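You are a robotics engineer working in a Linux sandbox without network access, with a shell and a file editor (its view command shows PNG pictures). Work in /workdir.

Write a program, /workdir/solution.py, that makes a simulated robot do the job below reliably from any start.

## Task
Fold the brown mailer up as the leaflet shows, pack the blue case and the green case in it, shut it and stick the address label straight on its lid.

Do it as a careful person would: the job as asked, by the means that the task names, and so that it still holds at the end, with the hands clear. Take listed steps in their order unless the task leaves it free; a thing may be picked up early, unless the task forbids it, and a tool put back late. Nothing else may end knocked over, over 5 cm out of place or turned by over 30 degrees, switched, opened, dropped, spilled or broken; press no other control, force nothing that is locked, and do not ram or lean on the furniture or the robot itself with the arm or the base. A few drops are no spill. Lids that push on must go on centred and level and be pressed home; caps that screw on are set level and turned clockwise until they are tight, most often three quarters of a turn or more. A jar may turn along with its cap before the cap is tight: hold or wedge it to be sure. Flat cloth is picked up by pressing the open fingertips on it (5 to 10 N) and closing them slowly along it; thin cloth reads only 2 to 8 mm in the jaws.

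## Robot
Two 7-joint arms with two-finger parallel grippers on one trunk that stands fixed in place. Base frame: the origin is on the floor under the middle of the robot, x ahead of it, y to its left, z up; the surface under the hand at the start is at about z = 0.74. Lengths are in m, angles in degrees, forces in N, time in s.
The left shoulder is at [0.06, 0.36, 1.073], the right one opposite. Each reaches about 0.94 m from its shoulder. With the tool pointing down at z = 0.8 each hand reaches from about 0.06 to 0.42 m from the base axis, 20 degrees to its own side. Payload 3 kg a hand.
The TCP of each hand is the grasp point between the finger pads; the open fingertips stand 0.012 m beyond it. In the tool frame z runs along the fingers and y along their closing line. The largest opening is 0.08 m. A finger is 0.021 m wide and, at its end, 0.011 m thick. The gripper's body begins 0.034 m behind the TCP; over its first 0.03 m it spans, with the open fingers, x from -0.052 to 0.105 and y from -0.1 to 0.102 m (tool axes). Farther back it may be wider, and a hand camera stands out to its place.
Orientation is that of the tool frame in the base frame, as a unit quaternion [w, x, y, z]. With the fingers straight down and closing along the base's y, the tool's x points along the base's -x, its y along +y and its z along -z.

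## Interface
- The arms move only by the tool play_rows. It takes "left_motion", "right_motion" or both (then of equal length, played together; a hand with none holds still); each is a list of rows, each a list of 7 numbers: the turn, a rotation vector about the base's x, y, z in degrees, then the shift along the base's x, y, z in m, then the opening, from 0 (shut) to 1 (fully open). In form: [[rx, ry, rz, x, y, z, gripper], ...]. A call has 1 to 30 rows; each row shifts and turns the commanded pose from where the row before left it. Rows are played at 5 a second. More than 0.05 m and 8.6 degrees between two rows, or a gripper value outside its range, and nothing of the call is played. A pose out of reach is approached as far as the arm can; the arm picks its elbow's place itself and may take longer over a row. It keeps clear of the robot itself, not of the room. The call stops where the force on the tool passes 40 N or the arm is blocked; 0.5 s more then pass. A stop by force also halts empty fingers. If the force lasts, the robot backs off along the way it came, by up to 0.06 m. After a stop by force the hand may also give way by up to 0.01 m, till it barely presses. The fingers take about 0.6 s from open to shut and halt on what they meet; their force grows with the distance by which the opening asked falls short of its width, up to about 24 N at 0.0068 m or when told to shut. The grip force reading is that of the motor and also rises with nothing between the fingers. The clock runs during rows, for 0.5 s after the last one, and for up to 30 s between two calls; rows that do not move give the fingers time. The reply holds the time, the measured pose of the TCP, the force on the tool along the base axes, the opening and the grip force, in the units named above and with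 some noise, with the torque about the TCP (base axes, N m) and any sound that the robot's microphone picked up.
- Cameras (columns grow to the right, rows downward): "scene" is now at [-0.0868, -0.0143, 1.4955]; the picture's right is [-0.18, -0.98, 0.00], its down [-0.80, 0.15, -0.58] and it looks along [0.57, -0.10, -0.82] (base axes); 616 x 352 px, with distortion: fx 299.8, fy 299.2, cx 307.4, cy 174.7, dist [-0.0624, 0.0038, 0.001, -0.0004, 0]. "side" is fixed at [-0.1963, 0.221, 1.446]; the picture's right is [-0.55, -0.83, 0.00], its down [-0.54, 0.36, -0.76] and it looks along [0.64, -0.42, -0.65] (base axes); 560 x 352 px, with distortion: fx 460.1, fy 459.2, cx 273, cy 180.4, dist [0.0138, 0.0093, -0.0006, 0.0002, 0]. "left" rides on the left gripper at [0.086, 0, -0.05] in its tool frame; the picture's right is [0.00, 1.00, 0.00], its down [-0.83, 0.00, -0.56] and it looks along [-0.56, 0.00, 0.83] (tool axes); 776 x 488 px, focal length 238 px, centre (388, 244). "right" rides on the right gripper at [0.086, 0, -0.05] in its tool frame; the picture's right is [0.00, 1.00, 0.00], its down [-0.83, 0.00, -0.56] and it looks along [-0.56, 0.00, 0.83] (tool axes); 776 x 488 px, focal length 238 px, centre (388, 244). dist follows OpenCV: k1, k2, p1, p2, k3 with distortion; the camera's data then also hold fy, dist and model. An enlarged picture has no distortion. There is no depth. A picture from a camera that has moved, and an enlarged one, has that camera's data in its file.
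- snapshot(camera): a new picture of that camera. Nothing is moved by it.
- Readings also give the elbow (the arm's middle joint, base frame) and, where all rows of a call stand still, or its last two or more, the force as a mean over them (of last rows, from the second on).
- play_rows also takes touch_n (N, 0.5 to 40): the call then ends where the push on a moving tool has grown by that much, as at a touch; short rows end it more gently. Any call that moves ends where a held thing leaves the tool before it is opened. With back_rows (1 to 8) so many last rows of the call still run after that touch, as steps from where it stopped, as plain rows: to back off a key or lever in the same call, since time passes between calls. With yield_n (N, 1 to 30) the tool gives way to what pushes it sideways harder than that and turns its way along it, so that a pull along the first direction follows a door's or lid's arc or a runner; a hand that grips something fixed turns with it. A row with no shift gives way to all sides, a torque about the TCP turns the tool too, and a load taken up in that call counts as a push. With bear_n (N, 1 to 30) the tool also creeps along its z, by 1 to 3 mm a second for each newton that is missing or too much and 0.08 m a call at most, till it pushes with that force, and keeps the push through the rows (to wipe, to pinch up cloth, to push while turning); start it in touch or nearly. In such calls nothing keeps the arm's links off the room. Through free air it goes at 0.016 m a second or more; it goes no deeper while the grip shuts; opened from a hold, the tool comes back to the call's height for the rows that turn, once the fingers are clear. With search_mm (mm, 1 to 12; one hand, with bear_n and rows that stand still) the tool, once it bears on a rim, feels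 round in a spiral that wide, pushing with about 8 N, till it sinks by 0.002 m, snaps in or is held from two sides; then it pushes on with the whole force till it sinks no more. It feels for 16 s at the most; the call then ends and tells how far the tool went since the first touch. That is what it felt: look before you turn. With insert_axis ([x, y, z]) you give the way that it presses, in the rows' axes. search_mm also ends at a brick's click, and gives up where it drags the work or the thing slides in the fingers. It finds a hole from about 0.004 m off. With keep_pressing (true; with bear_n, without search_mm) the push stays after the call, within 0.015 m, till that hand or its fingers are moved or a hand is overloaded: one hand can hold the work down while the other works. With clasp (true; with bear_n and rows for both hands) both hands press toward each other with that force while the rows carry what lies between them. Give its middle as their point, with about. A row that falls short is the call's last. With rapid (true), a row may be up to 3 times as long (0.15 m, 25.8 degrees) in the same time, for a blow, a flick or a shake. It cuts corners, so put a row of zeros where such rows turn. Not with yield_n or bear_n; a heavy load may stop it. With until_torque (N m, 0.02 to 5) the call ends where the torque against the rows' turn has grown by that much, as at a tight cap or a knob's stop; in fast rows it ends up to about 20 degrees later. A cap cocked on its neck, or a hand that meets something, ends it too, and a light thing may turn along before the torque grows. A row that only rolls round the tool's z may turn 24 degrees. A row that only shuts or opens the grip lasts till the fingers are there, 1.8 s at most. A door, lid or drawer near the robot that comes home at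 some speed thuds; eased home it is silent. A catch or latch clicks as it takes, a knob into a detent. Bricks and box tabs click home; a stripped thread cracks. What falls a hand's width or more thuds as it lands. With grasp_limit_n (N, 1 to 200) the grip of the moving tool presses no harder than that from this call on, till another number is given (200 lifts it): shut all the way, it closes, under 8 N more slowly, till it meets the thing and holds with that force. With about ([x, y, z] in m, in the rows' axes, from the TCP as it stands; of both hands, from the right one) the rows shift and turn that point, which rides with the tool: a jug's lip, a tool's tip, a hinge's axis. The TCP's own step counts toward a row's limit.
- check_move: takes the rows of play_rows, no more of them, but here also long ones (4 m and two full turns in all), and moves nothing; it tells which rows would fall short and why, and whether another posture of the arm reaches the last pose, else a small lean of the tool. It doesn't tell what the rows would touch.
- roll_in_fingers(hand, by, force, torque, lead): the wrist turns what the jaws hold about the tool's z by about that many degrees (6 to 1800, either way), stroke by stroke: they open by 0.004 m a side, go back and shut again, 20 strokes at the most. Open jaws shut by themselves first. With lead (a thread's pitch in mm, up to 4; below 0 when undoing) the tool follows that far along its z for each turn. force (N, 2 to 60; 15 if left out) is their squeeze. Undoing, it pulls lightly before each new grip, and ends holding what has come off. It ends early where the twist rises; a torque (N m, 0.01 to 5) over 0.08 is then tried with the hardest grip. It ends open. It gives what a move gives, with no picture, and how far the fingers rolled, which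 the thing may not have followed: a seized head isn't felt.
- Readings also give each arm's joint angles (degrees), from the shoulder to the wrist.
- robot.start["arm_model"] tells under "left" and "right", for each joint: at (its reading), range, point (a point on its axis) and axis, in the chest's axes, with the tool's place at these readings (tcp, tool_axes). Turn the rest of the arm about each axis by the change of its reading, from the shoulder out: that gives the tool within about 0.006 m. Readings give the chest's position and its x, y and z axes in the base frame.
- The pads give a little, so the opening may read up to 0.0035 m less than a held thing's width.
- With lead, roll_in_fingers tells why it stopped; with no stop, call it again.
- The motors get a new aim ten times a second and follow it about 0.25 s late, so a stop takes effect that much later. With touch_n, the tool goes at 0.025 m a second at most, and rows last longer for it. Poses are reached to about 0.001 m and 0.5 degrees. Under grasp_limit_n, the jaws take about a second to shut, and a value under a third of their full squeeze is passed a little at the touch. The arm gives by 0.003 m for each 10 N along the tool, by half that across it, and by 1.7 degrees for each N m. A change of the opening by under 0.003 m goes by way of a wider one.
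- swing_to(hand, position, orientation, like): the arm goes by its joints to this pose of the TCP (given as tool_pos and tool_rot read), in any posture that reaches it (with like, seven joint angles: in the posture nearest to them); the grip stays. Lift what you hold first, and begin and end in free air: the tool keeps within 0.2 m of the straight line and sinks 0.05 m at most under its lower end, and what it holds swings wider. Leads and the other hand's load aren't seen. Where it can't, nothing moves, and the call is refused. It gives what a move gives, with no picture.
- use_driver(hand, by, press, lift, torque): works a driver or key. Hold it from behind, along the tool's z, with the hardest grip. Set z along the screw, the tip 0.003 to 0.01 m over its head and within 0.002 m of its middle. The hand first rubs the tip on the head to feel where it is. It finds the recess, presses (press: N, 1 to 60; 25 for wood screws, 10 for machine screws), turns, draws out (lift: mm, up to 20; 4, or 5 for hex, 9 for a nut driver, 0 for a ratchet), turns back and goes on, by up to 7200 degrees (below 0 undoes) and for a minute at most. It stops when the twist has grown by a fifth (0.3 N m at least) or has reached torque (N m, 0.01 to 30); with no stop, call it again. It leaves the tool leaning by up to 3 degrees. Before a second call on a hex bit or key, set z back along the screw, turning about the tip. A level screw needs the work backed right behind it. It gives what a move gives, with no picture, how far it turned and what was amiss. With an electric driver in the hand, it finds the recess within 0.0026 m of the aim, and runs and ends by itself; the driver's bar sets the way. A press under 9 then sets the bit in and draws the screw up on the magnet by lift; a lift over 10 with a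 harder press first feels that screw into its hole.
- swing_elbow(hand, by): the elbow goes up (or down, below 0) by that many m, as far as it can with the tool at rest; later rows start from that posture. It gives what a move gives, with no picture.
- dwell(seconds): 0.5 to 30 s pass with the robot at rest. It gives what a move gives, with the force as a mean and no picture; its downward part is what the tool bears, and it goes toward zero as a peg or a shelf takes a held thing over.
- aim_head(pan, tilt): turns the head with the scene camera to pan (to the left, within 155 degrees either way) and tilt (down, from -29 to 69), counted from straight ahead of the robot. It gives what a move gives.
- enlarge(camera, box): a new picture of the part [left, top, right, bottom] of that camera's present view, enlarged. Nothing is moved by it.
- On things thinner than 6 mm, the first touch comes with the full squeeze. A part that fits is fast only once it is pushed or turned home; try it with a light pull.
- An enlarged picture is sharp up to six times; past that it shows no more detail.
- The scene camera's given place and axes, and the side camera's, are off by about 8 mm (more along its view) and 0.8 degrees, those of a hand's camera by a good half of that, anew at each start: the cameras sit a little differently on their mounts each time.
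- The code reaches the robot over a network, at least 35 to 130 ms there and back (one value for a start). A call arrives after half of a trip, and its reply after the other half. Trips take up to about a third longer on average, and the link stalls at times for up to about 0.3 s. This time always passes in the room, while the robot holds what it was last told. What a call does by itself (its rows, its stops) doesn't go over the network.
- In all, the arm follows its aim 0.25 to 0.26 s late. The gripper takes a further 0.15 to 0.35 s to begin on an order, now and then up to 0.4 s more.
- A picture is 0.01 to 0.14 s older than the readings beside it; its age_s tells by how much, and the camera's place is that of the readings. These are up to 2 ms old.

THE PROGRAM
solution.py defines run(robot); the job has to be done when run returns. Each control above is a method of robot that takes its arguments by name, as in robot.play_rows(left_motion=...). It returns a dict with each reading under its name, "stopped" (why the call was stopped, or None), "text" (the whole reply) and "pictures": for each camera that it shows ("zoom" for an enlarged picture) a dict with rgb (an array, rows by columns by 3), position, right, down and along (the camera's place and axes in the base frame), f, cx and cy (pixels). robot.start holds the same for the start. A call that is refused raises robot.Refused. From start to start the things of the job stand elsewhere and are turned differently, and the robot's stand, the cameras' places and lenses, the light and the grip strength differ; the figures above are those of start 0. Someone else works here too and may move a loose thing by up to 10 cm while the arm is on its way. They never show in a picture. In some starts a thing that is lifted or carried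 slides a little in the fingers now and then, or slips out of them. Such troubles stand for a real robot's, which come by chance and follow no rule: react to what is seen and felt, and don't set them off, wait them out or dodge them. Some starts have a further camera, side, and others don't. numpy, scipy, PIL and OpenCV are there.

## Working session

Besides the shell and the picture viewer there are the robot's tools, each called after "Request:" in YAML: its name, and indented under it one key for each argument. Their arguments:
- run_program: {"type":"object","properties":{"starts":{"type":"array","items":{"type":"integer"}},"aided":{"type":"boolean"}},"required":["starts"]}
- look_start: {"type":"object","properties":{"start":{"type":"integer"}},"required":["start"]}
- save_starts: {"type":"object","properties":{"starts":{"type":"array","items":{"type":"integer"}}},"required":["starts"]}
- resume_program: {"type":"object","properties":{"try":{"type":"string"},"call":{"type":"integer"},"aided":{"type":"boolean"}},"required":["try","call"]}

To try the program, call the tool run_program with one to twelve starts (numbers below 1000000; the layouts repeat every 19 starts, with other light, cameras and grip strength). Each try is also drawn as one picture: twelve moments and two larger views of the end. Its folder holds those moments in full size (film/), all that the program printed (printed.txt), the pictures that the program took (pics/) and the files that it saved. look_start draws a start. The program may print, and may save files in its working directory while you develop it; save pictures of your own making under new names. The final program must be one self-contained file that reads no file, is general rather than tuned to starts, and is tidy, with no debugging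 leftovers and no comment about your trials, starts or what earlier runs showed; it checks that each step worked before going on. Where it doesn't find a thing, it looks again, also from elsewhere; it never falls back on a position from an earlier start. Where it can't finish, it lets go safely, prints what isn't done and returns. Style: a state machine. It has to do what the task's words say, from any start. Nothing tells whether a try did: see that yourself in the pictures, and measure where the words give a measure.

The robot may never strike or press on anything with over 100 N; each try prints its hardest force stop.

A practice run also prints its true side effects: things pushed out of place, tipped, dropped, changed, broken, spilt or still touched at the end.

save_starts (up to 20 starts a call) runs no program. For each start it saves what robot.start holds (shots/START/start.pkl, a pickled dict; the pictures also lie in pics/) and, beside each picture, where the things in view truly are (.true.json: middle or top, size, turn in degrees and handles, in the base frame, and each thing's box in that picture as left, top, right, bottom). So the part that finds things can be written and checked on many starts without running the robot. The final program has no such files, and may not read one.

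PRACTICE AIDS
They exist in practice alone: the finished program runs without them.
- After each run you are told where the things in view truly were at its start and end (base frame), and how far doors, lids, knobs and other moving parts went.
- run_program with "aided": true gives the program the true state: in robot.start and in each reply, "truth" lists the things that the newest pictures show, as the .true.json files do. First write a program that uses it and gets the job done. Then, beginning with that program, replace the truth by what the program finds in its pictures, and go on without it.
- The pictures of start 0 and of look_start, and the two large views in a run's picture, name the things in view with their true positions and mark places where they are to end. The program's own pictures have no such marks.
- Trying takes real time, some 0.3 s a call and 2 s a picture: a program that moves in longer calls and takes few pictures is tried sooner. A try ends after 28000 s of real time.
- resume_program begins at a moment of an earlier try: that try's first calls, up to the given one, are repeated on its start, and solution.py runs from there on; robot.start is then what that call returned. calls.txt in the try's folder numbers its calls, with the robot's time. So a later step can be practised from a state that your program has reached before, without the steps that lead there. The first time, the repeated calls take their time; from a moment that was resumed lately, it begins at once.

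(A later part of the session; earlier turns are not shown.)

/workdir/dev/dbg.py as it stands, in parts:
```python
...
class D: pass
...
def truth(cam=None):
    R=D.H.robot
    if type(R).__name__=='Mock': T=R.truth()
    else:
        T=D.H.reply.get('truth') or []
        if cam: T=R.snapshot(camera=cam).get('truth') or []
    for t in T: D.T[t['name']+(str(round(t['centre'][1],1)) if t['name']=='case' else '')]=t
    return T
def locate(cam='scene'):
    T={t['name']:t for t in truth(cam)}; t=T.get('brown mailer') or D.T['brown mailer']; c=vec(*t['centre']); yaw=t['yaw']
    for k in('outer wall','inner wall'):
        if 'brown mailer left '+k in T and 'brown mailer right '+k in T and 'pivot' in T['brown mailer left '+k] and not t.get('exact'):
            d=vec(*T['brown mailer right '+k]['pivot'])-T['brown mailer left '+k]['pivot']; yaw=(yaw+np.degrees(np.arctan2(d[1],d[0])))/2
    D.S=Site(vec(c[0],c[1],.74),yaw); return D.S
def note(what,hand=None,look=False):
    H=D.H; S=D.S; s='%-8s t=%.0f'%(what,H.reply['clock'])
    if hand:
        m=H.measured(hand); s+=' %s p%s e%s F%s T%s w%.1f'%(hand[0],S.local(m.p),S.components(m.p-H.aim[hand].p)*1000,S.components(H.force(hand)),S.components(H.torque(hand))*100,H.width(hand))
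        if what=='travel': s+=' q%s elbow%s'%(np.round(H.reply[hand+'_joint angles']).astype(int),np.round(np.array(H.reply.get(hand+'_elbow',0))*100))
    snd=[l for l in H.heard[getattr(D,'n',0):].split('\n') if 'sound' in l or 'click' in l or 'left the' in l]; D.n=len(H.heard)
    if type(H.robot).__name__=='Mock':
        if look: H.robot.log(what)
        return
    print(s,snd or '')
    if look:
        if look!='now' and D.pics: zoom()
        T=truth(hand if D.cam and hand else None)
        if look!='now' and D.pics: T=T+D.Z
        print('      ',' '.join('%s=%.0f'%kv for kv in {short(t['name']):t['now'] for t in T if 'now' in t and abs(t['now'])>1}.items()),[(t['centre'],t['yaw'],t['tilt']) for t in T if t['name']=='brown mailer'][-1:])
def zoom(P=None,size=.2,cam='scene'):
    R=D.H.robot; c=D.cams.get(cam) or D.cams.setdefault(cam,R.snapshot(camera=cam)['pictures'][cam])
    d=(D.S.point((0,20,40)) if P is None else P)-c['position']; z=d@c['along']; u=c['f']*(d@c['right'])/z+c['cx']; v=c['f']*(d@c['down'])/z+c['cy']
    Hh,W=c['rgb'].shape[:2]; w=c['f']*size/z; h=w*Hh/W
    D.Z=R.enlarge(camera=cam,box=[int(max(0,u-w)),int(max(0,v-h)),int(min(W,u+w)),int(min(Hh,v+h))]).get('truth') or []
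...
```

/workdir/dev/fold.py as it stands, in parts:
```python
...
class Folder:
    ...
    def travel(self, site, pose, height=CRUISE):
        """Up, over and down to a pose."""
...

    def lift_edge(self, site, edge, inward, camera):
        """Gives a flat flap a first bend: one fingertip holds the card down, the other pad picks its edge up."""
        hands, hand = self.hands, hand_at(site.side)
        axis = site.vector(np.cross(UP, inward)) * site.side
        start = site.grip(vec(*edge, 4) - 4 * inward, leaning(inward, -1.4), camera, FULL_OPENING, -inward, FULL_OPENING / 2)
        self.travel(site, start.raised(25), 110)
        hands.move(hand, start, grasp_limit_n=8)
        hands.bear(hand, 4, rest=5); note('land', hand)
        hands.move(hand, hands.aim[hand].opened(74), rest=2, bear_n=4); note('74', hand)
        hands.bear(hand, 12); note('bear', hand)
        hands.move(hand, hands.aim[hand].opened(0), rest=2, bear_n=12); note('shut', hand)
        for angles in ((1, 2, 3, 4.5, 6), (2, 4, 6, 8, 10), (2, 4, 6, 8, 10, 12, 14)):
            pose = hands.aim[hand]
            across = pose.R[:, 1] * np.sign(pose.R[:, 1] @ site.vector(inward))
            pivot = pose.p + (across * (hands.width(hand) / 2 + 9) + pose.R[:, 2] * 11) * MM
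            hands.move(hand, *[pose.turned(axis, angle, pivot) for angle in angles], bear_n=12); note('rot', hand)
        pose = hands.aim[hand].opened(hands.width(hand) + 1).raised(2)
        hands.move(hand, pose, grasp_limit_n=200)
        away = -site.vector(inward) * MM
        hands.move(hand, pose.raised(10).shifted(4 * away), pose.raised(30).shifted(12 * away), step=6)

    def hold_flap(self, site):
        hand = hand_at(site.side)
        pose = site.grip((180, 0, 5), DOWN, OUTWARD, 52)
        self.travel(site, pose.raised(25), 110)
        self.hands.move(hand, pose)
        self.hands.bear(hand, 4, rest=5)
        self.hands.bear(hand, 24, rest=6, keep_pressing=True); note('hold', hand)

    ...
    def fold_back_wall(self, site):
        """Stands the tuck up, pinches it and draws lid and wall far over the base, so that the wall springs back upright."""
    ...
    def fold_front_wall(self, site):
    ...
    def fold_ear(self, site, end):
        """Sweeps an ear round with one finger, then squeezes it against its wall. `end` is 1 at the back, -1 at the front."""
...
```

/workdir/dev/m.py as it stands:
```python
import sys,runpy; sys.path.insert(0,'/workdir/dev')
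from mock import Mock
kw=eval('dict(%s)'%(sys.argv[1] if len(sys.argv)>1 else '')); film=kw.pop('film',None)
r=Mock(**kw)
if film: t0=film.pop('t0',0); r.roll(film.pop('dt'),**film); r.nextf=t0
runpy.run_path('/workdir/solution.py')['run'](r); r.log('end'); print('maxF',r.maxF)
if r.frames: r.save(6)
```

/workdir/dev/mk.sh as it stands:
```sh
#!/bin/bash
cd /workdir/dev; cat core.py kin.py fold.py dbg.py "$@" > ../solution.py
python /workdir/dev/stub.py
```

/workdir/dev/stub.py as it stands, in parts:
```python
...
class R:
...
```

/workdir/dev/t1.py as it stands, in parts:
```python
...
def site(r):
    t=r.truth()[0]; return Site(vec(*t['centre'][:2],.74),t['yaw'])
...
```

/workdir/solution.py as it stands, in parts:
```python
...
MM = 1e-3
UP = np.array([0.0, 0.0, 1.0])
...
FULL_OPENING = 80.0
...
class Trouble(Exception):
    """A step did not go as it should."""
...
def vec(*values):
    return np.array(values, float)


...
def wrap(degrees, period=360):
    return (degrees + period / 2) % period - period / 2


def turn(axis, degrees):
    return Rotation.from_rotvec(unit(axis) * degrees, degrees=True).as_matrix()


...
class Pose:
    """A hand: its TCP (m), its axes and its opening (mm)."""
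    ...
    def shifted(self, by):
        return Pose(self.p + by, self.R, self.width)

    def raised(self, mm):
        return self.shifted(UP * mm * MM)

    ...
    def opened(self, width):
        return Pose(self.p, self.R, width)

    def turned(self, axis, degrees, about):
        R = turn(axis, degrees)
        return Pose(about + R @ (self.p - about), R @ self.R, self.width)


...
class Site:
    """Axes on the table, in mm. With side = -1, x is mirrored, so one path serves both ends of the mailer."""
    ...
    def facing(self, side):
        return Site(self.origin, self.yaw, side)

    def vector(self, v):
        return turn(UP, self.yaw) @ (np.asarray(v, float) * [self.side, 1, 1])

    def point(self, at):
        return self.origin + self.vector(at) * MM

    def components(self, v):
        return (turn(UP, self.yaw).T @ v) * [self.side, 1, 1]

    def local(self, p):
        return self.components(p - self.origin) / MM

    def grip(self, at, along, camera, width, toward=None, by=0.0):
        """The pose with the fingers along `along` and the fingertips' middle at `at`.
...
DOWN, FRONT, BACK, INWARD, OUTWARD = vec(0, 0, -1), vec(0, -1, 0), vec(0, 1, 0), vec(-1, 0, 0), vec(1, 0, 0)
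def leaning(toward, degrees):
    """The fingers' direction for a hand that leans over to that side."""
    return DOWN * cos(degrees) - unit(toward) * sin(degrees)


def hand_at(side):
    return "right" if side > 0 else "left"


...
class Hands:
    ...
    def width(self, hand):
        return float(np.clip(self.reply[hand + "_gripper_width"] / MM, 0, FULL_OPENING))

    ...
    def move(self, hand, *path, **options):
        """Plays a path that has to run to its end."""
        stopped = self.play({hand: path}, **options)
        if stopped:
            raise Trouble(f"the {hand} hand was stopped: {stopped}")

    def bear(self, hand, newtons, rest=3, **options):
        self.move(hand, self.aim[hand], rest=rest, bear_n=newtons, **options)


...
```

Request:
run_program:
  starts: [8]
  aided: true

```text
start 8: the program ran to its end; ended at 52 s after 30 calls; force stops 0; side effects: none; picture: runs/026_start8/film.png
truly, at the start (base frame, m): brown mailer middle [0.528, -0.121, 0.741], turned -104.0 degrees; case middle [0.734, 0.2, 0.748], turned 80.0 degrees; brown mailer inside top [0.532, -0.122, 0.743], turned -104.0 degrees; case middle [0.669, 0.064, 0.748], turned -111.0 degrees; address label middle [0.65, -0.473, 0.815], turned -63.0 degrees; brown mailer left inner wall middle [0.571, 0.051, 0.741], turned to -0.0 degrees (shut 90.0, open 0.0); guide pin middle [0.54, 0.315, 0.792], turned -90.0 degrees; brown mailer left wall top middle [0.563, 0.02, 0.741], turned to -0.0 degrees (shut 90.0, open 0.0); small black plate middle [0.655, 0.325, 0.76], turned -90.0 degrees; guide pin middle [0.49, 0.315, 0.792], turned -90.0 degrees; brown mailer left outer wall middle [0.555, -0.011, 0.741], turned to -0.0 degrees (shut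 90.0, open 0.0); brown mailer left back ear middle [0.623, -0.042, 0.741], turned to 0.0 degrees (shut 90.0, open 0.0); pin block middle [0.515, 0.315, 0.752], turned -90.0 degrees; brown mailer right inner wall middle [0.486, -0.292, 0.741], turned to -0.0 degrees (shut 90.0, open 0.0); brown mailer right wall top middle [0.494, -0.261, 0.741], turned to -0.0 degrees (shut 90.0, open 0.0); brown mailer right back ear middle [0.575, -0.235, 0.741], turned to 0.0 degrees (shut 90.0, open 0.0)
truly, at the end (base frame, m): brown mailer middle [0.507, -0.112, 0.742], turned -104.0 degrees; case middle [0.734, 0.2, 0.748], turned 80.0 degrees; brown mailer inside top [0.511, -0.113, 0.743], turned -104.0 degrees; case middle [0.669, 0.064, 0.748], turned -111.0 degrees; address label middle [0.65, -0.473, 0.815], turned -63.0 degrees; brown mailer front wall middle [0.436, -0.093, 0.742], turned to 0.3 degrees (shut 90.0, open 0.0); brown mailer right front ear middle [0.412, -0.19, 0.742], turned to 0.1 degrees (shut 90.0, open 0.0); brown mailer right outer wall middle [0.479, -0.221, 0.742], turned to 0.1 degrees (shut 90.0, open 0.0); brown mailer right wall top middle [0.471, -0.252, 0.742], turned to -0.1 degrees (shut 90.0, open 0.0); brown mailer left front ear middle [0.462, 0.003, 0.742], turned to 0.0 degrees (shut 90.0, open 0.0); brown mailer back wall middle [0.58, -0.131, 0.742], turned to -0.0 degrees (shut 90.0, open 0.0); brown mailer right back ear middle [0.553, -0.226, 0.742], turned to 0.0 degrees (shut 90.0, open 0.0); brown mailer left outer wall middle [0.536, -0.003, 0.742], turned to 0.1 degrees (shut 90.0, open 0.0); brown mailer right inner wall middle [0.463, -0.283, 0.742], turned to -0.1 degrees (shut 90.0, open 0.0); brown mailer left back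 ear middle [0.603, -0.034, 0.742], turned to 0.4 degrees (shut 90.0, open 0.0); brown mailer left wall top middle [0.544, 0.028, 0.742], turned to -0.0 degrees (shut 90.0, open 0.0)
truly, parts that move: brown mailer left inner wall turns from 90 (shut) to 0 (open) degrees: -0 at the start, -0 to -0 on the way, -0 at the end; brown mailer left wall top turns from 90 (shut) to 0 (open) degrees: -0 at the start, -0 to -0 on the way, -0 at the end; brown mailer left outer wall turns from 90 (shut) to 0 (open) degrees: -0 at the start, -0 to -0 on the way, -0 at the end; brown mailer left back ear turns from 90 (shut) to 0 (open) degrees: 0 at the start, 0 to 0 on the way, 0 at the end; brown mailer right inner wall turns from 90 (shut) to 0 (open) degrees: -0 at the start, -0 to -0 on the way, -0 at the end; brown mailer right wall top turns from 90 (shut) to 0 (open) degrees: -0 at the start, -0 to -0 on the way, -0 at the end; brown mailer right back ear turns from 90 (shut) to 0 (open) degrees: 0 at the start, 0 to 0 on the way, 0 at the end; brown mailer right outer wall turns from 90 (shut) to 0 (open) degrees: -0 at the start, -0 to -0 on the way, -0 at the end
travel   t=6 r p[ 26. -68.  44.] e[-2.  -0.2  2. ] F[0.7 1.2 0.4] T[-1.5 -2.4 -6. ] w80.0 q[ 19  21   9 144 -16  15 -34] elbow[ 24. -29. 134.] 
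land     t=9 r p[ 27.5 -66.3  14.6] e[0. 0. 0.] F[ 2.1 -1.3  4. ] T[16.  -2.2 -8. ] w80.0 
74       t=12 r p[ 27.4 -66.4  14.7] e[0. 0. 0.] F[0.8 0.3 2.6] T[ 9.   1.2 -3. ] w72.7 
bear     t=13 r p[ 27.1 -65.9  14.4] e[0. 0. 0.] F[-1.1 -1.8 10.8] T[15.   5.8 -3. ] w74.1 
shut     t=19 r p[ 27.4 -66.   14.5] e[0. 0. 0.] F[ 1.3 -1.2 11.9] T[31.3 -1.5  4. ] w56.5 
rot      t=21 r p[ 27.3 -65.4  16.3] e[0. 0. 0.] F[ 2.6 -1.  14.8] T[55.5  0.4 -7. ] w56.4 
rot      t=23 r p[ 26.3 -60.   21.9] e[0. 0. 0.] F[ 1.1  1.6 14.8] T[42.2 -3.9  4. ] w41.3 
rot      t=25 r p[ 27.3 -56.1  20.7] e[0. 0. 0.] F[-0.4  2.5  8.6] T[10.2  0.5  0. ] w10.9 
SET ('front wall',) 0.2
travel   t=31 r p[ 29.  -71.1  40.7] e[ 1.  -3.3 -1.3] F[ 0.5 -0.2  0.4] T[ 4.6 -1.9 -1. ] w80.0 q[  9  22  17 144 -28  15 -23] elbow[ 25. -30. 134.] 
land     t=33 r p[ 28.6 -70.4  13. ] e[0. 0. 0.] F[ 0.4 -1.5  4.8] T[16.7 -1.  -5. ] w79.4 
74       t=35 r p[ 28.7 -70.6  13.2] e[0. 0. 0.] F[ 0.2 -2.5  4.9] T[17.5  0.3 -3. ] w74.4 
bear     t=37 r p[ 28.7 -70.5  12.8] e[0. 0. 0.] F[ 2.2 -3.4  9.8] T[35.9 -3.4 -4. ] w74.2 
shut     t=43 r p[ 28.5 -70.4  12.9] e[0. 0. 0.] F[-1.2 -2.5  9.3] T[33.7  1.3  4. ] w68.0 
rot      t=44 r p[ 28.4 -70.3  17. ] e[0. 0. 0.] F[ 1.6 -1.3 13.3] T[60.9 -4.3 -5. ] w67.7 
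rot      t=46 r p[ 28.6 -65.   23. ] e[0. 0. 0.] F[ 0.  -0.5 16.6] T[60.2 -5.5  1. ] w60.3 
rot      t=48 r p[ 28.6 -59.6  26.1] e[0. 0. 0.] F[-0.6  1.8  2.5] T[ 1.7 -2.7  0. ] w30.0 
SET ('front wall',) 0.3
TROUBLE lift ["right joints allow a turn about the tool's z of: [190.0, -190.0]"]
trouble  t=52 l p[-386.9 -168.6  261.4] e[0.  2.8 1.4] F[-0.  -0.7  0.2] T[ 2.7 -2.4  0. ] w79.9 
trouble  t=52 r p[ 29.5 -74.   55.1] e[ 0.9 -2.4 -3. ] F[ 0.9 -0.3  0. ] T[2.9 0.7 2. ] w31.1 
        [([0.507, -0.112, 0.742], -104.0, 0)]
```

```bash
cd /workdir
python - <<'EOF'
s=open('/workdir/dev/fold.py').read()
a=s.index("    def lift_edge"); b=s.index("    def hold_flap")
s=s[:a]+'''    def slide(self, site, goal, at=(0, 30), height=110):
        """Presses two fingertips on the card at `at` and slides and turns it to the site `goal`."""
        hands, hand = self.hands, hand_at(site.side)
        angle = wrap(goal.yaw - site.yaw)
        camera = site.components(turn(UP, -angle / 2) @ vec(-1, 0, 0))
        start = site.grip((*at, 5), DOWN, camera, FULL_OPENING)
        self.travel(site, start.raised(25), height)
        hands.move(hand, start)
        hands.bear(hand, 4, rest=4)
        hands.bear(hand, 8, rest=2); note('pressed', hand)
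        pose, grab = hands.aim[hand], site.point((*at, 0))
        hands.move(hand, pose.turned(UP, angle, grab).shifted(goal.facing(site.side).point((*at, 0)) - grab), step=15, swing=6, rest=2, bear_n=8); note('slid', hand)
        hands.move(hand, hands.aim[hand].raised(40))

    def lift_edge(self, site, edge, inward):
        """Bends a flap that hangs over the bench's edge: one fingertip holds the card down, the other pad takes its edge up."""
        hands, hand = self.hands, hand_at(site.side)
        axis = np.cross(UP, site.vector(inward))
        camera = site.components(axis * np.sign(axis[1]) * -site.side)
        start = site.grip(vec(*edge, 5) + 74 * inward, leaning(inward, -9), camera, FULL_OPENING, inward, FULL_OPENING / 2)
        self.travel(site, start.raised(30), 90)
        hands.move(hand, start, grasp_limit_n=11)
        hands.bear(hand, 4, rest=4); note('land', hand)
        hands.bear(hand, 15); note('bear', hand)
        hands.move(hand, hands.aim[hand].opened(0), rest=1, bear_n=15); note('shut', hand)
        for angles in ((1.5, 3, 5, 7, 10, 13), (3, 6, 9, 12, 15, 18, 21)):
            pose = hands.aim[hand]
            across = pose.R[:, 1] * np.sign(pose.R[:, 1] @ site.vector(inward))
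            pivot = pose.p + (across * (hands.width(hand) / 2 + 6) + pose.R[:, 2] * 11) * MM
            hands.move(hand, *[pose.turned(axis, angle, pivot) for angle in angles], bear_n=15); note('rot', hand)
        note('lifted', hand, 'now')
        pose = hands.aim[hand].opened(hands.width(hand) + 1).raised(2)
        hands.move(hand, pose, grasp_limit_n=200)
        away = -site.vector(inward) * MM
        hands.move(hand, pose.raised(8).shifted(6 * away), pose.raised(14).shifted(26 * away), pose.raised(40).shifted(32 * away), step=7)

'''+s[b:]
open('/workdir/dev/fold.py','w').write(s)
EOF
cat > dev/e12.py <<'EOF'
EDGE=.40; Y0=-.07
def now(*names): return [D.T.get('brown mailer '+n,{}).get('now',0) for n in names]
def move_case(H,F,c,yaw,to,yaw2):
    S=Site(vec(*c,.74),wrap(yaw,180),-1); cam=S.components(vec(-1,0,0)); cam=vec(np.sign(cam[0]),0,0)
    p=S.grip((0,0,3),DOWN,cam,80); F.travel(S,p.raised(30),100); H.move('left',p); H.move('left',p.opened(0),rest=2); note('case','left')
    q=Site(vec(*to,.74),wrap(yaw2,180),-1).grip((0,0,4),DOWN,cam,0); F.travel(S,q,40); H.move('left',q.opened(80)); H.move('left',q.opened(80).raised(100))
def station(yaw,reach):
    g=Site(vec(EDGE+reach,Y0,.74),yaw); return Site(g.point((0,-30,0)),yaw)
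def main(H,F,S):
    move_case(H,F,(.669,.064),-111,(.48,.22),0)
    H.move('left',Pose(vec(.45,.32,1.0),np.diag([-1.,1,-1]),80))
    for yaw,reach,edge,inward,names in((180,.16,(204.5,-24),INWARD,('right inner wall','right wall top')),(90,.167,(0,242),FRONT,('tuck flap','lid')),(0,.16,(-204.5,-24),OUTWARD,('left inner wall','left wall top')),(-90,.095,(28,-103.5),BACK,('front wall',))):
        g=station(yaw,reach); F.slide(locate(None),g); S=locate('scene'); print('GOAL',g.local(S.origin),S.yaw-yaw)
        F.lift_edge(S,edge,inward); truth('right'); print('SET',names,now(*names)); zoom(size=.3)
        if sum(now(*names))<7: raise Trouble('lift')
    S=locate(); F.hold_flap(S.facing(-1)); S=locate()
    F.fold_back_wall(S); note('BACK','right',True); S=locate()
    F.fold_front_wall(S); note('FRONT','right',True); S=locate()
    F.fold_ear(S,-1); note('EAR','right',True)
    F.fold_ear(S,1); note('EAR','right',True)
EOF
sed -i "s/T=truth(hand if D.cam and hand else None)/T=truth(hand if (D.cam or look=='now') and hand else None)/" dev/dbg.py
dev/mk.sh e12.py; time python dev/m.py "c=(.528,-.121),yaw=-104,edge=.4"
```

```text
stub ok 98 []
GOAL [23.7 17.2  0. ] -325.52530387564104
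lifted     t=35 riw=40 | at 42.4 -53.7 z0.1 yaw-55.8 tilt0  | Rfin-base:6 Rfin-bw:9 Rfin-row:9 Rpad-riw:12 Rfin-rwt:8 Rfin-riw:12
SET ('right inner wall', 'right wall top') [np.float64(17.004524827772777), np.float64(1.863095865127115)]Traceback (most recent call last):
  File "/workdir/dev/m.py", line 6, in <module>
    runpy.run_path('/workdir/solution.py')['run'](r); r.log('end'); print('maxF',r.maxF)
    ~~~~~~~~~~~~~~~~~~~~~~~~~~~~~~~~~~~~~~~~~~~~~^^^
  File "/workdir/solution.py", line 452, in run
    try: main(D.H,D.F,D.S)
         ~~~~^^^^^^^^^^^^^
  File "/workdir/solution.py", line 468, in main
    F.lift_edge(S,edge,inward); truth('right'); print('SET',names,now(*names)); zoom(size=.3)
                                                                                ~~~~^^^^^^^^^
  File "/workdir/solution.py", line 446, in zoom
    R=D.H.robot; c=D.cams.get(cam) or D.cams.setdefault(cam,R.snapshot(camera=cam)['pictures'][cam])
                                                            ~~~~~~~~~~~~~~~~~~~~~~~~~~~~~~~~~~^^^^^
KeyError: 'scene'

real	0m21.530s
user	0m21.455s
sys	0m0.193s
```

```bash
cd /workdir; ls; ls dev runs; wc -l dev/*.py
```

```text
dev
pics
runs
shots
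solution.py
start0
dev:
core.py
dbg.py
e1.py
e10.py
e11.py
e12.py
e2.py
e3.py
e4.py
e5.py
e6.py
e7.py
e8.py
e9.py
fold.py
kin.py
lib.py
m.py
mk.sh
mock.py
mont.py
ortho.py
stub.py
t1.py
t2.py
t3.py
t4.py
t5.py

runs:
002_start4
003_start18
004_start18
005_start18
006_start18
007_start18
008_start18
009_start18
010_start18
011_start18
012_start8
013_start8
014_start8
015_start18
016_start8
017_start8
018_start18
019_start8
020_start8
021_start8
022_start8
023_start8
024_start8
025_start8
026_start8
  191 dev/core.py
   44 dev/dbg.py
   15 dev/e1.py
   56 dev/e10.py
   21 dev/e11.py
   20 dev/e12.py
   11 dev/e2.py
   22 dev/e3.py
   21 dev/e4.py
   23 dev/e5.py
   21 dev/e6.py
   48 dev/e7.py
   34 dev/e8.py
   40 dev/e9.py
  172 dev/fold.py
   47 dev/kin.py
   90 dev/lib.py
    7 dev/m.py
  176 dev/mock.py
   16 dev/mont.py
   20 dev/ortho.py
   23 dev/stub.py
   11 dev/t1.py
   18 dev/t2.py
   17 dev/t3.py
   22 dev/t4.py
   11 dev/t5.py
 1197 total
```

```bash
cd /workdir/dev; cat core.py; cat fold.py
```

```text
from dataclasses import dataclass

import cv2
import numpy as np
from scipy.optimize import least_squares
from scipy.spatial.transform import Rotation

MM = 1e-3
UP = np.array([0.0, 0.0, 1.0])
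HANDS = ("left", "right")
FULL_OPENING = 80.0
TIP = 12.0      # mm from the TCP to the fingertips
FINGER = 11.0   # mm, thickness of a fingertip


class Trouble(Exception):
    """A step did not go as it should."""


# ---------------------------------------------------------------- geometry

def vec(*values):
    return np.array(values, float)


def unit(v):
    return np.asarray(v, float) / np.linalg.norm(v)


def cos(degrees):
    return np.cos(np.radians(degrees))


def sin(degrees):
    return np.sin(np.radians(degrees))


def wrap(degrees, period=360):
    return (degrees + period / 2) % period - period / 2


def turn(axis, degrees):
    return Rotation.from_rotvec(unit(axis) * degrees, degrees=True).as_matrix()


def turn_between(start, end):
    return Rotation.from_matrix(end @ start.T).as_rotvec(degrees=True)


@dataclass
class Pose:
    """A hand: its TCP (m), its axes and its opening (mm)."""
    p: np.ndarray
    R: np.ndarray
    width: float

    def shifted(self, by):
        return Pose(self.p + by, self.R, self.width)

    def raised(self, mm):
        return self.shifted(UP * mm * MM)

    def backed(self, mm):
        return self.shifted(-self.R[:, 2] * mm * MM)

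    def opened(self, width):
        return Pose(self.p, self.R, width)

    def turned(self, axis, degrees, about):
        R = turn(axis, degrees)
        return Pose(about + R @ (self.p - about), R @ self.R, self.width)


@dataclass
class Site:
    """Axes on the table, in mm. With side = -1, x is mirrored, so one path serves both ends of the mailer."""
    origin: np.ndarray
    yaw: float
    side: int = 1

    def facing(self, side):
        return Site(self.origin, self.yaw, side)

    def vector(self, v):
        return turn(UP, self.yaw) @ (np.asarray(v, float) * [self.side, 1, 1])

    def point(self, at):
        return self.origin + self.vector(at) * MM

    def components(self, v):
        return (turn(UP, self.yaw).T @ v) * [self.side, 1, 1]

    def local(self, p):
        return self.components(p - self.origin) / MM

    def grip(self, at, along, camera, width, toward=None, by=0.0):
        """The pose with the fingers along `along` and the fingertips' middle at `at`.

        With `toward`, it is the point `by` mm to that side on the closing line that lies at `at`.
        """
        z = unit(self.vector(along))
        y = unit(np.cross(z, self.vector(camera)))
        p = self.point(at) - z * TIP * MM
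        if toward is not None:
            p = p - y * np.sign(y @ self.vector(toward)) * by * MM
        return Pose(p, np.column_stack([np.cross(y, z), y, z]), width)


DOWN, FRONT, BACK, INWARD, OUTWARD = vec(0, 0, -1), vec(0, -1, 0), vec(0, 1, 0), vec(-1, 0, 0), vec(1, 0, 0)


def leaning(toward, degrees):
    """The fingers' direction for a hand that leans over to that side."""
    return DOWN * cos(degrees) - unit(toward) * sin(degrees)


def hand_at(side):
    return "right" if side > 0 else "left"


# ---------------------------------------------------------------- motion

class Hands:
    """Plays paths of poses and keeps track of what each hand was last told."""

    def __init__(self, robot):
        self.robot = robot
        self.reply = robot.start if "left_tool_pos" in robot.start else robot.dwell(seconds=0.5)
        self.aim = {hand: self.measured(hand) for hand in HANDS}
        self.heard = ""

    def measured(self, hand):
        w, x, y, z = self.reply[hand + "_tool_rot"]
        return Pose(np.array(self.reply[hand + "_tool_pos"]), Rotation.from_quat([x, y, z, w]).as_matrix(),
                    self.width(hand))

    def width(self, hand):
        return float(np.clip(self.reply[hand + "_gripper_width"] / MM, 0, FULL_OPENING))

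    def force(self, hand):
        return np.array(self.reply[hand + "_force"])

    def torque(self, hand):
        return np.array(self.reply[hand + "_ft_torque"])

    def take_over(self, hand):
        self.aim[hand] = self.measured(hand).opened(self.aim[hand].width)

    def rows(self, hand, path, step, swing):
        """Cuts a path into rows of at most `step` mm and `swing` degrees."""
        rows, last = [], self.aim[hand]
        for pose in path:
            spin, shift = turn_between(last.R, pose.R), pose.p - last.p
            count = max(1, int(np.ceil(max(np.linalg.norm(shift) / MM / step, np.linalg.norm(spin) / swing) - 1e-6)))
            rows += [[*spin / count, *shift / count, np.clip(pose.width / FULL_OPENING, 0, 1)]] * count
            last = pose
        return [[float(value) for value in row] for row in rows]

    def play(self, paths, step=45, swing=8, rest=0, **options):
        """Plays one path a hand. Returns why it was stopped, or None."""
        rows = {hand: self.rows(hand, path, step, swing) for hand, path in paths.items()}
        count = max(len(own) for own in rows.values()) + rest
        for own in rows.values():
            own += [[0.0] * 6 + own[-1][6:]] * (count - len(own))
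        for first in range(0, count, 30):
            part = {hand: own[first:first + 30] for hand, own in rows.items()}
            self.reply = self.robot.play_rows(**{hand + "_motion": own for hand, own in part.items()}, **options)
            self.heard += self.reply["text"]
            for hand, own in part.items():
                for row in own:
                    aim = self.aim[hand]
                    self.aim[hand] = Pose(aim.p + row[3:6], Rotation.from_rotvec(row[:3], degrees=True).as_matrix() @ aim.R,
                                          row[6] * FULL_OPENING)
            short = "out of reach" in self.reply["text"]
            if self.reply["stopped"] or short:
                for hand in HANDS:
                    self.take_over(hand)
                return self.reply["stopped"] or "out of reach"
            if "bear_n" in options:
                for hand in rows:
                    self.take_over(hand)
        return None

    def move(self, hand, *path, **options):
        """Plays a path that has to run to its end."""
        stopped = self.play({hand: path}, **options)
        if stopped:
            raise Trouble(f"the {hand} hand was stopped: {stopped}")

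    def bear(self, hand, newtons, rest=3, **options):
        self.move(hand, self.aim[hand], rest=rest, bear_n=newtons, **options)


# ---------------------------------------------------------------- the blank (mm; x along the base, y toward the lid)

CARD = 3.0
HINGE_Z = CARD / 2
WALL_Y = 45.6        # front and back creases
WALL = 58.0          # height of the walls
EAR_X = 80.0
SIDE_X = 83.2        # creases of the outer side walls
FLAP_X = 204.5       # ends of the side flaps
INNER_X = 76.5       # the inner walls, once rolled in
LID = 87.6
WING_X = 72.0
TUCK_Y = WALL_Y + WALL + LID
TUCK = 50.8
CRUISE = 250.0       # height of the fingertips on the way


class Folder:
    """The folding moves. A site's side tells at which end of the mailer, and with which hand, a move is made."""

    def __init__(self, hands):
        self.hands = hands

    def travel(self, site, pose, height=CRUISE):
        """Up, over and down to a pose."""
        hand = hand_at(site.side)
        start = self.hands.aim[hand]
        level = site.origin[2] + (height + TIP) * MM
        up = start.shifted(UP * max(0.0, level - start.p[2]))
        over = pose.shifted(UP * max(0.0, level - pose.p[2]))
        path = [up, over, pose]
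        if np.linalg.norm(turn_between(up.R, over.R)) > 100:
            path.insert(1, Pose((up.p + over.p) / 2, np.diag([-1.0, 1, -1]), pose.width))
        self.hands.move(hand, *path)
        note('travel', hand)

    def slide(self, site, goal, at=(0, 30), height=110):
        """Presses two fingertips on the card at `at` and slides and turns it to the site `goal`."""
        hands, hand = self.hands, hand_at(site.side)
        angle = wrap(goal.yaw - site.yaw)
        camera = site.components(turn(UP, -angle / 2) @ vec(-1, 0, 0))
        start = site.grip((*at, 5), DOWN, camera, FULL_OPENING)
        self.travel(site, start.raised(25), height)
        hands.move(hand, start)
        hands.bear(hand, 4, rest=4)
        hands.bear(hand, 8, rest=2); note('pressed', hand)
        pose, grab = hands.aim[hand], site.point((*at, 0))
        hands.move(hand, pose.turned(UP, angle, grab).shifted(goal.facing(site.side).point((*at, 0)) - grab), step=15, swing=6, rest=2, bear_n=8); note('slid', hand)
        hands.move(hand, hands.aim[hand].raised(40))

    def lift_edge(self, site, edge, inward):
        """Bends a flap that hangs over the bench's edge: one fingertip holds the card down, the other pad takes its edge up."""
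        hands, hand = self.hands, hand_at(site.side)
        axis = np.cross(UP, site.vector(inward))
        camera = site.components(axis * np.sign(axis[1]) * -site.side)
        start = site.grip(vec(*edge, 5) + 74 * inward, leaning(inward, -9), camera, FULL_OPENING, inward, FULL_OPENING / 2)
        self.travel(site, start.raised(30), 90)
        hands.move(hand, start, grasp_limit_n=11)
        hands.bear(hand, 4, rest=4); note('land', hand)
        hands.bear(hand, 15); note('bear', hand)
        hands.move(hand, hands.aim[hand].opened(0), rest=1, bear_n=15); note('shut', hand)
        for angles in ((1.5, 3, 5, 7, 10, 13), (3, 6, 9, 12, 15, 18, 21)):
            pose = hands.aim[hand]
            across = pose.R[:, 1] * np.sign(pose.R[:, 1] @ site.vector(inward))
            pivot = pose.p + (across * (hands.width(hand) / 2 + 6) + pose.R[:, 2] * 11) * MM
            hands.move(hand, *[pose.turned(axis, angle, pivot) for angle in angles], bear_n=15); note('rot', hand)
        note('lifted', hand, 'now')
        pose = hands.aim[hand].opened(hands.width(hand) + 1).raised(2)
        hands.move(hand, pose, grasp_limit_n=200)
        away = -site.vector(inward) * MM
        hands.move(hand, pose.raised(8).shifted(6 * away), pose.raised(14).shifted(26 * away), pose.raised(40).shifted(32 * away), step=7)

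    def hold_flap(self, site):
        hand = hand_at(site.side)
        pose = site.grip((180, 0, 5), DOWN, OUTWARD, 52)
        self.travel(site, pose.raised(25), 110)
        self.hands.move(hand, pose)
        self.hands.bear(hand, 4, rest=5)
        self.hands.bear(hand, 24, rest=6, keep_pressing=True); note('hold', hand)

    def let_go(self, site):
        hand = hand_at(site.side)
        self.hands.move(hand, self.hands.aim[hand].raised(60))

    def fold_back_wall(self, site):
        """Stands the tuck up, pinches it and draws lid and wall far over the base, so that the wall springs back upright."""
        hands, hand = self.hands, hand_at(site.side)

        def behind(y, z):
            return site.grip((0, y, z), DOWN, OUTWARD, 60, BACK, 30)

        def drawn(angle, radius=WALL + LID + 2.5, width=0):
            lean = np.interp(angle, [70, 155], [0, 30])
            return site.grip((0, WALL_Y + radius * cos(angle) - 24.5 * sin(lean), HINGE_Z + radius * sin(angle) + 24.5 * cos(lean)),
                             leaning(FRONT, lean), OUTWARD, width)

        self.travel(site, behind(TUCK_Y + TUCK + 7, 30), 110)
        hands.move(hand, behind(TUCK_Y + TUCK + 7, 4), rest=1)
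        hands.move(hand, *[behind(TUCK_Y + TUCK * cos(a) + HINGE_Z - push, HINGE_Z + TUCK * sin(a) - 10)
                           for a, push in ((15, 1), (22, 2), (30, 3), (40, 3), (55, 3), (70, 3), (85, 3))], step=6); note('edge', hand)
        hands.move(hand, behind(TUCK_Y + 4, 26), step=10)
        hands.move(hand, *[site.grip((0, TUCK_Y + 3 - width / 2, 26), DOWN, OUTWARD, width) for width in (50, 40, 30, 20, 10, 3)],
                   site.grip((0, TUCK_Y, 26), DOWN, OUTWARD, 0), rest=2); note('pinch', hand, True)
        hands.move(hand, *[drawn(a) for a in range(10, 91, 10)], step=20); note('90', hand, True)
        hands.move(hand, *[drawn(a) for a in (100, 110, 120, 130, 140, 150, 157)], step=20, rest=2); note('over', hand, True)
        hands.move(hand, *[drawn(a, WALL + LID) for a in (140, 120, 100, 86)], step=30)
        hands.move(hand, hands.aim[hand].opened(40), rest=1)
        hands.move(hand, hands.aim[hand].raised(45))

    def fold_front_wall(self, site):
        hands, hand = self.hands, hand_at(site.side)

        def pushing(y, z):
            return site.grip((28, y - 9, z), DOWN, FRONT, 0)

        def at_edge(a):
            return pushing(-WALL_Y - (WALL - 2) * cos(a) - HINGE_Z * sin(a), HINGE_Z + WALL * sin(a) - 10)

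        def on_face(a):
            return pushing(-WALL_Y - 47 * cos(a) - HINGE_Z * sin(a), HINGE_Z + 47 * sin(a) - HINGE_Z * cos(a))

        self.travel(site, pushing(-WALL_Y - WALL - 7, 30))
        hands.move(hand, pushing(-WALL_Y - WALL - 7, 3), rest=1)
        hands.move(hand, *[at_edge(a) for a in (12, 16, 20, 25, 30, 40, 50, 60, 75, 90)], step=8); note('90', hand)
        hands.move(hand, *[on_face(a) for a in (100, 115, 130, 140, 147)], step=8, rest=2); note('over', hand, True)
        hands.move(hand, *[on_face(a) for a in (125, 100, 70)], pushing(-85, 70), step=20)

    def fold_ear(self, site, end):
        """Sweeps an ear round with one finger, then squeezes it against its wall. `end` is 1 at the back, -1 at the front."""
        hands, hand = self.hands, hand_at(site.side)
        along, wall = leaning(OUTWARD, 62), WALL_Y + 6

        def finger(x, y):
            return site.grip((EAR_X + x, end * (wall + y), 32), along, UP, 46, (0, -end, 0), (46 + FINGER) / 2)

        def jaws(x, y, width):
            return site.grip((EAR_X + x, end * (wall + y), 32), along, UP, width)

        start = finger(28, 22)
        if np.linalg.norm(turn_between(hands.aim[hand].R, start.R)) > 5:
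            self.travel(site, start.backed(45), 130)
        hands.move(hand, start.backed(45), start)
        hands.move(hand, *[finger(x, y) for x, y in ((28, 4), (28, -12), (25, -22), (18, -30), (8, -33), (-4, -33), (-15, -32))], step=8); note('swept', hand, True)
        hands.move(hand, *[jaws(-15, y, width) for y, width in ((-4, 38), (-4, 28), (-4, 18), (-3, 9))], rest=4); note('squeezed', hand, True)
        hands.move(hand, *[jaws(x, y, width) for x, y, width in ((-15, -6, 26), (-13, -10, 42), (-6, -12, 52), (10, -12, 52))], step=6)
        hands.move(hand, hands.aim[hand].backed(65))

    def roll_side(self, site):
        """Raises a side flap, rolls its inner wall over the ears and squeezes the two walls together."""
        hands, hand = self.hands, hand_at(site.side)

        def finger(x, z, width=0, lean=0):
            return site.grip((x, -6, z), leaning(OUTWARD, lean), FRONT, width, INWARD, width / 2 + FINGER)

        def jaws(x, z, width):
            return site.grip((x, -6, z), DOWN, FRONT, width)

        self.travel(site, finger(FLAP_X + 10, 30), 130)
        hands.move(hand, finger(FLAP_X + 10, 2), rest=1)
        arc = [(SIDE_X + r * cos(a), HINGE_Z + r * sin(a) - low) for a, r, low in
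               ((5, 121, 9), (9, 120, 9), (15, 119, 9), (25, 118, 10), (40, 117, 11), (55, 116, 12), (70, 115, 13), (85, 114, 14))]
        hands.move(hand, *[finger(x, z) for x, z in arc], step=10); note('up', hand, True)
        x, z = arc[-1]
        hands.move(hand, *[finger(x - 1.5 * i, z, 6.5 * i, 2 * i) for i in range(1, 9)])
        hands.move(hand, *[finger(INNER_X + 44 * cos(a) + 2 * sin(a), WALL + HINGE_Z + 44 * sin(a) - 2 * cos(a), 52, 16)
                           for a in (105, 120, 135, 150, 165, 180)], step=10); note('flat', hand, True)
        hands.move(hand, *[finger(x, z, 52, lean) for x, z, lean in ((31, 50, 10), (28, 40, 5), (25, 30, 0), (24, 20, 0))], step=5); note('down', hand, True)
        hands.move(hand, *[jaws(x, 19, width) for x, width in ((65, 45), (68, 38), (72, 31), (75, 24), (78, 17), (80, 10), (80, 0))], rest=3); note('shut', hand, True)
        hands.move(hand, jaws(80, 19, 30), rest=1); note('opened', hand, True)
        hands.move(hand, jaws(80, 80, 30))
```

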